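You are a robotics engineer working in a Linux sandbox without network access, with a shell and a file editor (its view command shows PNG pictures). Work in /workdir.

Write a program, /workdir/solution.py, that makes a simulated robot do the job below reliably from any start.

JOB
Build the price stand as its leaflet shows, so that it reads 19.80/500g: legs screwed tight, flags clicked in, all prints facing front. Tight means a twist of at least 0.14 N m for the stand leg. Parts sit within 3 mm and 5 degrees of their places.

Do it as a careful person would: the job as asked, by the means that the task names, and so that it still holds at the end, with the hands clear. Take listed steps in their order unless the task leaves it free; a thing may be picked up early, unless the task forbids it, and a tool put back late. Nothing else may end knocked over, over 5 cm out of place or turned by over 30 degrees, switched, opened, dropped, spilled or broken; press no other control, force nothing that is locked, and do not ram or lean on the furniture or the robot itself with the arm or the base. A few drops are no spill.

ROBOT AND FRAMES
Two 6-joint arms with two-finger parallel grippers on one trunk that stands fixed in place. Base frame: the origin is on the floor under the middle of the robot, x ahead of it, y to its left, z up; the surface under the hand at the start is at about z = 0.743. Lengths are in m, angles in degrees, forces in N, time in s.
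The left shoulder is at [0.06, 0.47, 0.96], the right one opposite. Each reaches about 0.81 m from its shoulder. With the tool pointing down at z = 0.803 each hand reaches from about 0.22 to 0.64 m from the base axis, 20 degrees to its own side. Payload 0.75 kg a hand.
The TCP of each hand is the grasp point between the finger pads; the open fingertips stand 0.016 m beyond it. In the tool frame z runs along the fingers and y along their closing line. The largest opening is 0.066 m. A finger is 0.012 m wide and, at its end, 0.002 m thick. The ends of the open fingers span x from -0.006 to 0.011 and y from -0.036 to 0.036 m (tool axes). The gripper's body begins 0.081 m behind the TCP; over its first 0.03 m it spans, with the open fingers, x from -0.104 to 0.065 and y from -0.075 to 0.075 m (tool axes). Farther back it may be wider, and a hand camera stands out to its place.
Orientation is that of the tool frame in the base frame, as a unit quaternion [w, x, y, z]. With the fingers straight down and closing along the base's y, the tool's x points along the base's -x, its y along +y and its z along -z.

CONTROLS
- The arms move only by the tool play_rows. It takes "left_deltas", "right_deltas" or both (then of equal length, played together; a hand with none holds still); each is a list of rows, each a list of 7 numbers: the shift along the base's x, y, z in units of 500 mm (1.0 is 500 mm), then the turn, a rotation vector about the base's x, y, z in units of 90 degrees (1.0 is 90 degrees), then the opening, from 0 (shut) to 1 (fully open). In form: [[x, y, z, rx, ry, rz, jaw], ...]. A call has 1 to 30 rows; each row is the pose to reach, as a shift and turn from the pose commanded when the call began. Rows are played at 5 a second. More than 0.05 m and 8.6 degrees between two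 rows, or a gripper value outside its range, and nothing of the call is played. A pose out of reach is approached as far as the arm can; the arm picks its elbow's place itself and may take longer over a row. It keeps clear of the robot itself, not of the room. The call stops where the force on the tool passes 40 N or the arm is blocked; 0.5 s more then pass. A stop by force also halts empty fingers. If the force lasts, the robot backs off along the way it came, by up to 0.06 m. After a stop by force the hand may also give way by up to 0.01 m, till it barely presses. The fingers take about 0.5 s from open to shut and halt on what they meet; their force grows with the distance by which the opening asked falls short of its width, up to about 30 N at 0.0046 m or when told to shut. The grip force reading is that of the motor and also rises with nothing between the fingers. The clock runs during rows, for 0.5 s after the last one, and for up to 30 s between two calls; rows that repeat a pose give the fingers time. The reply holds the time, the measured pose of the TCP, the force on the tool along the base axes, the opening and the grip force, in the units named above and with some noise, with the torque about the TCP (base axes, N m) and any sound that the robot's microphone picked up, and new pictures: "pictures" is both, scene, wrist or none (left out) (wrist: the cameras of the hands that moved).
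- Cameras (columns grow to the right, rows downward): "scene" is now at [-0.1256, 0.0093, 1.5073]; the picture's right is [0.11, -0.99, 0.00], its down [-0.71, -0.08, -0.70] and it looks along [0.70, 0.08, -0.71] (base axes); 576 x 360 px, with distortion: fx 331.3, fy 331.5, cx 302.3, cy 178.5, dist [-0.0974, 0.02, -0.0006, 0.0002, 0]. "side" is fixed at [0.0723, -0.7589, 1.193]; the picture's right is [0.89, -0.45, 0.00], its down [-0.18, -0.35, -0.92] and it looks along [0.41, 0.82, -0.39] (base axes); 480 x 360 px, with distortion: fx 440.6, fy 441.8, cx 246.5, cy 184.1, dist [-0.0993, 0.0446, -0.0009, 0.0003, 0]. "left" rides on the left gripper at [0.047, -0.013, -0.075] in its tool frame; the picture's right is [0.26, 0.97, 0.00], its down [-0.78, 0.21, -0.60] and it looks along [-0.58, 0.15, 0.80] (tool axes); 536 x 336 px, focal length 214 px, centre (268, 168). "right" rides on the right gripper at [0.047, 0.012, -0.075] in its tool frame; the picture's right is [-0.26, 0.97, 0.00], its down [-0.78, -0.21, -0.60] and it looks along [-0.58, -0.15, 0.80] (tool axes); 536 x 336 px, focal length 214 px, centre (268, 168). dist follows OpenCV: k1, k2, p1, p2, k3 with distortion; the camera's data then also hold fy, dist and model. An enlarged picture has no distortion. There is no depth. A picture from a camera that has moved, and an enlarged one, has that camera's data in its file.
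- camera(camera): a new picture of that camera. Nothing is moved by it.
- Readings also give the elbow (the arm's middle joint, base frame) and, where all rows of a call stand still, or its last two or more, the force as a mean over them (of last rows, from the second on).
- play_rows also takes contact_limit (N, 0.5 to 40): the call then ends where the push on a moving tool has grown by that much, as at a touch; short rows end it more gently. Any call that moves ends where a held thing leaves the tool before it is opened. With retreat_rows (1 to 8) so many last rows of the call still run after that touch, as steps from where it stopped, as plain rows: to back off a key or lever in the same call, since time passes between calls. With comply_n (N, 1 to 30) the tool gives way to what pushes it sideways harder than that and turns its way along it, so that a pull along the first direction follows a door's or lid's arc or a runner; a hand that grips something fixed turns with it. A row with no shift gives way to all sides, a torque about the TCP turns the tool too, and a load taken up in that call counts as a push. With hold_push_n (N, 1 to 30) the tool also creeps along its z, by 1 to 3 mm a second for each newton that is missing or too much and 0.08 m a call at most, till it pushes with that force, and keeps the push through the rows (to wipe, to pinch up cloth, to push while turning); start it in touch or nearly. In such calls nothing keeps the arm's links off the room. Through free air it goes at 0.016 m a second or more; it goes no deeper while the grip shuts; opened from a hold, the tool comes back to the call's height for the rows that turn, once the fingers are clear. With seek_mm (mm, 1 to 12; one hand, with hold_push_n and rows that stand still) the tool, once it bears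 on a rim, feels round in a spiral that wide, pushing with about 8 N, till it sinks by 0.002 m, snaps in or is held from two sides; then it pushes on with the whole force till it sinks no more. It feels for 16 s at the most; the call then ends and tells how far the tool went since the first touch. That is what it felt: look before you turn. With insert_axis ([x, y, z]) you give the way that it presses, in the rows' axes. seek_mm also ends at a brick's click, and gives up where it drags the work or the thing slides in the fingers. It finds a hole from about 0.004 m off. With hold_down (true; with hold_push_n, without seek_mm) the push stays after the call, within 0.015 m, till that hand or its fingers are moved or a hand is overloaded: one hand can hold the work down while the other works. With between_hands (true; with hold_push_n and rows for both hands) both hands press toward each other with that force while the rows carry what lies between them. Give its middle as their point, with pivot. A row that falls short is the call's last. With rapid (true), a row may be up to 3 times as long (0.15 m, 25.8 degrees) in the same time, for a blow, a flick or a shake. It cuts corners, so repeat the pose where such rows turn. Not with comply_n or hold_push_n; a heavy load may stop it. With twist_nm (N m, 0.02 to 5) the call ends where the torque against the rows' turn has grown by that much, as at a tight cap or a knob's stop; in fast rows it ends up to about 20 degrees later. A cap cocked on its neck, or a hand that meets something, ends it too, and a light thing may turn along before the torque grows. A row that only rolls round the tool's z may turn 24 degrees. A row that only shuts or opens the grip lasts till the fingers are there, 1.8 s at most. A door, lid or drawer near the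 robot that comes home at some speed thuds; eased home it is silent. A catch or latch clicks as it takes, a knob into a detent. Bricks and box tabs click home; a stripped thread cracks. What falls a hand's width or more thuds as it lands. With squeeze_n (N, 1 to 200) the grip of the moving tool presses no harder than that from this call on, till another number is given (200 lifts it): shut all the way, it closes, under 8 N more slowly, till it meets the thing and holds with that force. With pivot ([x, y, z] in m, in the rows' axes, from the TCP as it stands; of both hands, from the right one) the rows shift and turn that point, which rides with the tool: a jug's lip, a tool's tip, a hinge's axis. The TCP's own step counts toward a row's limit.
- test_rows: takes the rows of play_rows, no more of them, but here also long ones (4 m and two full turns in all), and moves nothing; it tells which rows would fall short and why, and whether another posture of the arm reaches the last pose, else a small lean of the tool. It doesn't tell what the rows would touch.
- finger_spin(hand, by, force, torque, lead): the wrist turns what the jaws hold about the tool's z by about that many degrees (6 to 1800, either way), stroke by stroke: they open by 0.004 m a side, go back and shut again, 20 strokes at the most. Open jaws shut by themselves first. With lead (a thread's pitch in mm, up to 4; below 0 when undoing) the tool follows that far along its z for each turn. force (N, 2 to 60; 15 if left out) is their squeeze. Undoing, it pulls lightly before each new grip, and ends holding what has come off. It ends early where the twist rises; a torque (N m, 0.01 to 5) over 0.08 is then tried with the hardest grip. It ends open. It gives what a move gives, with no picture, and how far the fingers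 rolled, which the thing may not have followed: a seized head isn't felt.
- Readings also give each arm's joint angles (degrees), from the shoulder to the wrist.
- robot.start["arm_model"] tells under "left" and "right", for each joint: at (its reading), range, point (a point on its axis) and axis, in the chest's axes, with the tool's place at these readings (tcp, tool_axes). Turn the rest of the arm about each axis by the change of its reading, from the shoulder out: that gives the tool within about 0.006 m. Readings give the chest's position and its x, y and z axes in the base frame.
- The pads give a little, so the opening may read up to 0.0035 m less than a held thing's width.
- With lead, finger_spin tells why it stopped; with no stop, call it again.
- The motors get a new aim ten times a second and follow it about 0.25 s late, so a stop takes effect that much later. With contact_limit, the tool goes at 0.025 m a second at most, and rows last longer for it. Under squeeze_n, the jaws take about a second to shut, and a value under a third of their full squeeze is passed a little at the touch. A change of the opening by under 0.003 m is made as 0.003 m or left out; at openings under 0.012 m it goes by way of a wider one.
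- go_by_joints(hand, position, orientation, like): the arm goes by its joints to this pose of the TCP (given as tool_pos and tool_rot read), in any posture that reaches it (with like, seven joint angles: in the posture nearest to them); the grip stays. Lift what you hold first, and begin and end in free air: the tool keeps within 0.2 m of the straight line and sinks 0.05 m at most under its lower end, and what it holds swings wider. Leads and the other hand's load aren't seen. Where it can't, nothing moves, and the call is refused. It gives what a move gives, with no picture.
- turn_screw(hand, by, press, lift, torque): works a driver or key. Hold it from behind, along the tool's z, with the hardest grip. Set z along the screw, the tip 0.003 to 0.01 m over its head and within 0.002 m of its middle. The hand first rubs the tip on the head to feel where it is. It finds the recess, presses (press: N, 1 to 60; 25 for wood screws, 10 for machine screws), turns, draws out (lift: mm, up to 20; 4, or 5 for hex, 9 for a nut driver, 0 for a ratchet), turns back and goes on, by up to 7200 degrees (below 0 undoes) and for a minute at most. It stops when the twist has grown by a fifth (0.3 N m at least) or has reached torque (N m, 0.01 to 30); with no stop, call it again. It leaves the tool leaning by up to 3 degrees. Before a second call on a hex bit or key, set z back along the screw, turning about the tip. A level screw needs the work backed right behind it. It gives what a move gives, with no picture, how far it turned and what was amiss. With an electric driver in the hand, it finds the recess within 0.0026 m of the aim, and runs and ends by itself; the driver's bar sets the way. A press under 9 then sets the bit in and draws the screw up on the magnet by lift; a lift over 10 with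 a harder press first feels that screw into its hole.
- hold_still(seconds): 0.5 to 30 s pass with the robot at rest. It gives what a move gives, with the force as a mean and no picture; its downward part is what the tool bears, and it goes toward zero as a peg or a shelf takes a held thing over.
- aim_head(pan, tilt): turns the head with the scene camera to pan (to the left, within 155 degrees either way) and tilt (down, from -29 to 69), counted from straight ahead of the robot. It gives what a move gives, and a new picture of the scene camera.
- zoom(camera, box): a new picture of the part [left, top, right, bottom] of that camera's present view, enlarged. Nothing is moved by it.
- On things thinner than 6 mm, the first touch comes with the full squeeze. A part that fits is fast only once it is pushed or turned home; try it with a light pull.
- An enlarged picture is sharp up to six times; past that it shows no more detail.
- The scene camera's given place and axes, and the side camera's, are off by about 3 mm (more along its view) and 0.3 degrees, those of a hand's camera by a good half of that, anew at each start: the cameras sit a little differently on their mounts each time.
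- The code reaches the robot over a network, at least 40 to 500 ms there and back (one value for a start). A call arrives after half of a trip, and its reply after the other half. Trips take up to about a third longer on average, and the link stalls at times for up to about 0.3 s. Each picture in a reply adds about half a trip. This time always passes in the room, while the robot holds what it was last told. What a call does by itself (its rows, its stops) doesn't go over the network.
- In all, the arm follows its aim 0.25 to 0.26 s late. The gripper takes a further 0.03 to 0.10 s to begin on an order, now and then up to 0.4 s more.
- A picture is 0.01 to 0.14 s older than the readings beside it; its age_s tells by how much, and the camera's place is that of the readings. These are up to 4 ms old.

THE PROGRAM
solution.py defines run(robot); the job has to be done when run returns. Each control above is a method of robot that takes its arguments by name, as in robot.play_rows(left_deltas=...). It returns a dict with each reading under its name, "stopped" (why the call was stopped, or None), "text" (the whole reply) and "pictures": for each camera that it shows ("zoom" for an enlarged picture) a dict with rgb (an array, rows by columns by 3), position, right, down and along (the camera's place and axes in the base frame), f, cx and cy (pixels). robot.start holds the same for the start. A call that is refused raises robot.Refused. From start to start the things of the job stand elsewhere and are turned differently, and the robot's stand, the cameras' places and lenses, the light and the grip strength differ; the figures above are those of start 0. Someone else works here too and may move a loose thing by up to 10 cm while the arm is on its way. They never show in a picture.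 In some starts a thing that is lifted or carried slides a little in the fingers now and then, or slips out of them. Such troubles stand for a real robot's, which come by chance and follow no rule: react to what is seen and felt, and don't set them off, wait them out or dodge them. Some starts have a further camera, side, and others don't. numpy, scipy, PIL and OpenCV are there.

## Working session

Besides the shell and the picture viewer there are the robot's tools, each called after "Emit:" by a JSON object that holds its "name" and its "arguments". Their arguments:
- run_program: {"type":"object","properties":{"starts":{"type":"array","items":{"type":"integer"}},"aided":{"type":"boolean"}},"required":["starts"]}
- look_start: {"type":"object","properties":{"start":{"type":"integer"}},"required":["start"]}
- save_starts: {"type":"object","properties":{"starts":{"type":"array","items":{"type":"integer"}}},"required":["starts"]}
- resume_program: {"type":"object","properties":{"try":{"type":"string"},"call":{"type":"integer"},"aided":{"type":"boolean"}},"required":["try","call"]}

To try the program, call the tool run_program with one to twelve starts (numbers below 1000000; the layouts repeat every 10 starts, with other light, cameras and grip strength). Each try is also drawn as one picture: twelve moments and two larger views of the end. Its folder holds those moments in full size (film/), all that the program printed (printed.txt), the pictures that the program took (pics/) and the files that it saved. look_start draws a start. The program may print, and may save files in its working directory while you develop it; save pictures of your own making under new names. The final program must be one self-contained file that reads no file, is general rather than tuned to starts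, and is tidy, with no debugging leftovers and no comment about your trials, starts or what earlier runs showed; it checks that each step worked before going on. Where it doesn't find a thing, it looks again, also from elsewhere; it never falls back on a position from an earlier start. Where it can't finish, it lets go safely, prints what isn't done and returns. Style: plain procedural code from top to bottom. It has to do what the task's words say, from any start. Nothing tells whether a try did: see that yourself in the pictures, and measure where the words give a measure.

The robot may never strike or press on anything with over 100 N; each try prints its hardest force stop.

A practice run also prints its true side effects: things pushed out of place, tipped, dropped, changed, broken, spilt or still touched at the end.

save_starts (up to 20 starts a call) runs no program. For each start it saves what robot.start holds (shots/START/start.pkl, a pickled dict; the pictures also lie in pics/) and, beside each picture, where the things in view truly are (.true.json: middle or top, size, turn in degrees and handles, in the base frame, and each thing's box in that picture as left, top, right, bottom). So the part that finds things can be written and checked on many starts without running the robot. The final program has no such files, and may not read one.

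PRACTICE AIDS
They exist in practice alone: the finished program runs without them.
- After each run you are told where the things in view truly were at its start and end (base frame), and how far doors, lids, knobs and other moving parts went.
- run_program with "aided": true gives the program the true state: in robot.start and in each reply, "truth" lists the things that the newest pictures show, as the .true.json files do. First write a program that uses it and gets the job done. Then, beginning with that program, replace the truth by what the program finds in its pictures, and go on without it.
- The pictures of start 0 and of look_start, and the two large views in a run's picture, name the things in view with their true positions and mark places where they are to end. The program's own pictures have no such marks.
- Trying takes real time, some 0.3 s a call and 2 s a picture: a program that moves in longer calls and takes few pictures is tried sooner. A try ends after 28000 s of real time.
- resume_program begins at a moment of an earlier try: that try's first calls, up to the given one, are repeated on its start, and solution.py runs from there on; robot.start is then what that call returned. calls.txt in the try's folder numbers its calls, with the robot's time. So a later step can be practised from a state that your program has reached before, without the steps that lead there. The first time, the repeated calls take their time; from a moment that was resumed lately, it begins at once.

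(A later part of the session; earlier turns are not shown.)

View /workdir/tmp/a.png

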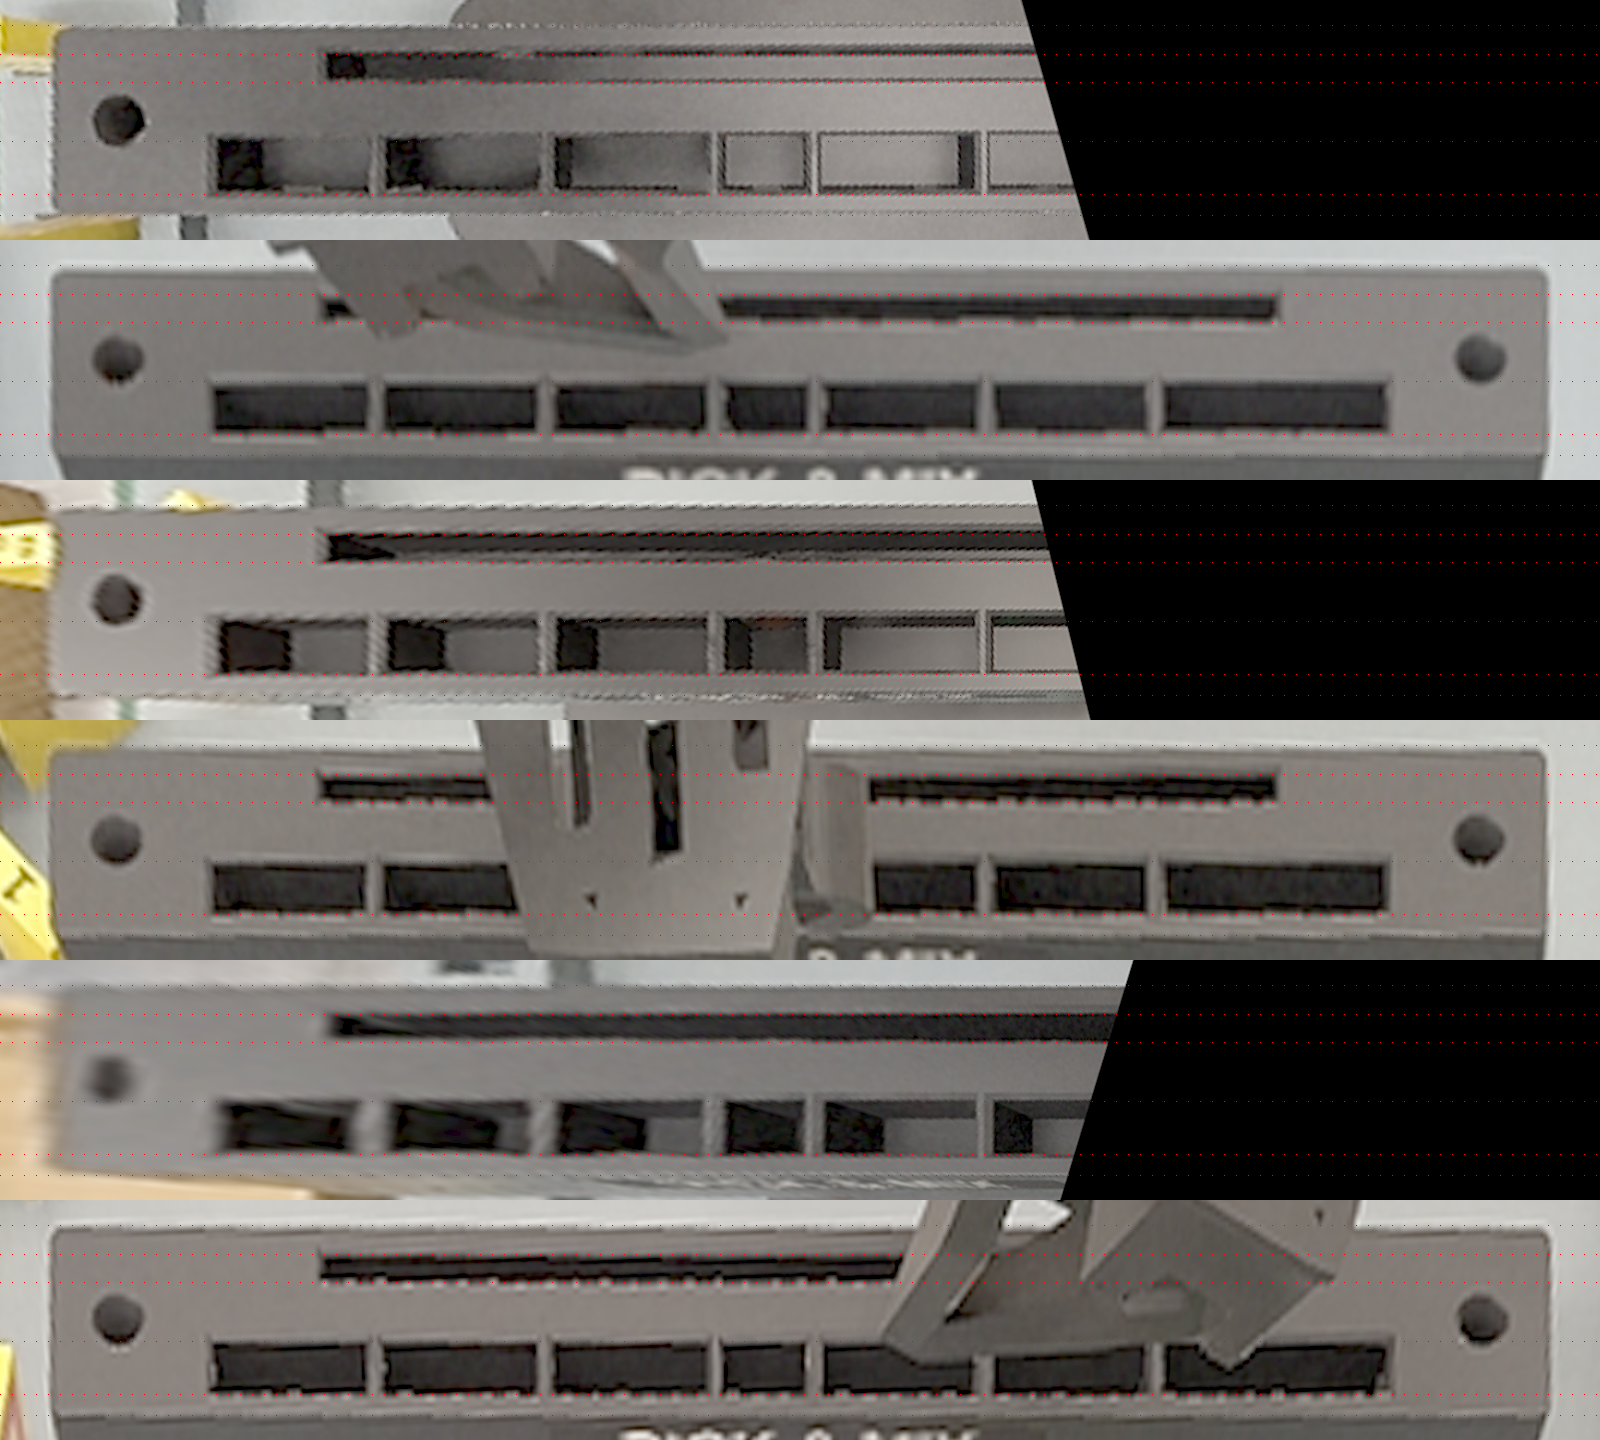

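```bash
cd /workdir && grep -c "lose" runs/020*/log.txt; grep -B3 -A6 " lose " runs/020_start10[279]/log.txt | cut -c19-200 | head -50
```

```text
runs/020_start100/log.txt:1
runs/020_start102/log.txt:1
runs/020_start107/log.txt:0
runs/020_start109/log.txt:1
log.txt-## 602 t=861 grip tile30 7 {hand=left tool=[  55.5  129.    59.7 -177.8    0.1  -14. ] width=10.00 cost=0.06 target=[-35.9 -20.3 109.5   0.4  -0.8  -0.7] final=True}
log.txt-  move 604 left 39 miss [0.8 0.2 1.1] open 18.8  
log.txt-  look 606 scene board 0.90 rail 0.85 card 0.78 tile44 0.99 tile30_0 0.94 tile30_1 0.95 tile30_4 0.95 tile30_7 0.97 *tile30_3 0.38
log.txt:### 606 t=872 lose tile30 3
log.txt-## 606 grip -> False cpu 0
log.txt-## 606 t=872 survey
log.txt-  move 608 left 26 miss [ 0.7  0.9 -0.3] open 18.8  
log.txt-  look 611 scene board 0.92 rail 0.84 foot 0.99 card 0.91 star 0.85 round 0.87 tile44 0.85 tile30_0 1.00 tile30_1 0.94 tile30_2 0.80 tile30_4 0.98 tile30_5 0.79 tile30_6 0.94
log.txt-### 612 t=879 adopt {kind=tile30 rest=board mark=1.68}
log.txt-## 612 survey -> None cpu 2

log.txt-  move 288 left 3 miss [4.1 3.5 4.8] open 47.6  
log.txt-  look 289 scene board 0.92 foot 0.99 card 0.99 star 0.88 round 0.86 leg_0 0.89 leg_1 0.83 tile44 0.94 tile30_0 0.98 tile30_1 0.74 tile30_2 1.00 tile30_5 0.98 tile30_7 0.98 t
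log.txt-  look 290 left board 0.91 foot 0.98 *rail 0.74
log.txt:### 292 t=515 lose rail
log.txt-  move 293 left 5 miss [-1.6 -0.3  1.1] open 51.1  
log.txt-## 293 grip -> False cpu 3
log.txt-## 293 t=518 survey
log.txt-  move 294 left 14 miss [ 0.8 -0.6  1. ] open 51.1  
log.txt-  look 297 scene board 0.89 foot 0.99 card 0.81 star 0.82 round 0.92 leg_0 0.82 leg_1 0.90 tile44 0.89 tile30_0 0.98 tile30_1 1.00 tile30_2 1.00 tile30_3 0.84 tile30_4 1.00 t
log.txt-### 298 t=522 adopt {kind=rail rest=lying mark=1.78}
```

```bash
cd /workdir && ls && wc -l src/*.py && cat build.sh py
```

```text
__pycache__
ba.py
build.sh
data
dev.py
emu.py
ex.py
fing.py
fing2.py
fitgeo.py
fric.py
grip.py
kcal.py
kcal2.py
kin.py
mont.py
pics
py
rect.py
runs
shots
sol.py
solution.py
src
start0
tmp
vis.py
   352 src/p1.py
   536 src/p2.py
   255 src/p3.py
   189 src/p4.py
   373 src/p5.py
   397 src/p6.py
   190 src/p7.py
  2292 total
#!/bin/bash
cd /workdir && cat src/p[0-9].py > sol.py
#!/bin/bash
export OMP_NUM_THREADS=1 OPENBLAS_NUM_THREADS=1 PYTHONPATH=/workdir:$PYTHONPATH; cd /workdir; ./build.sh; exec python3 "$@"
```

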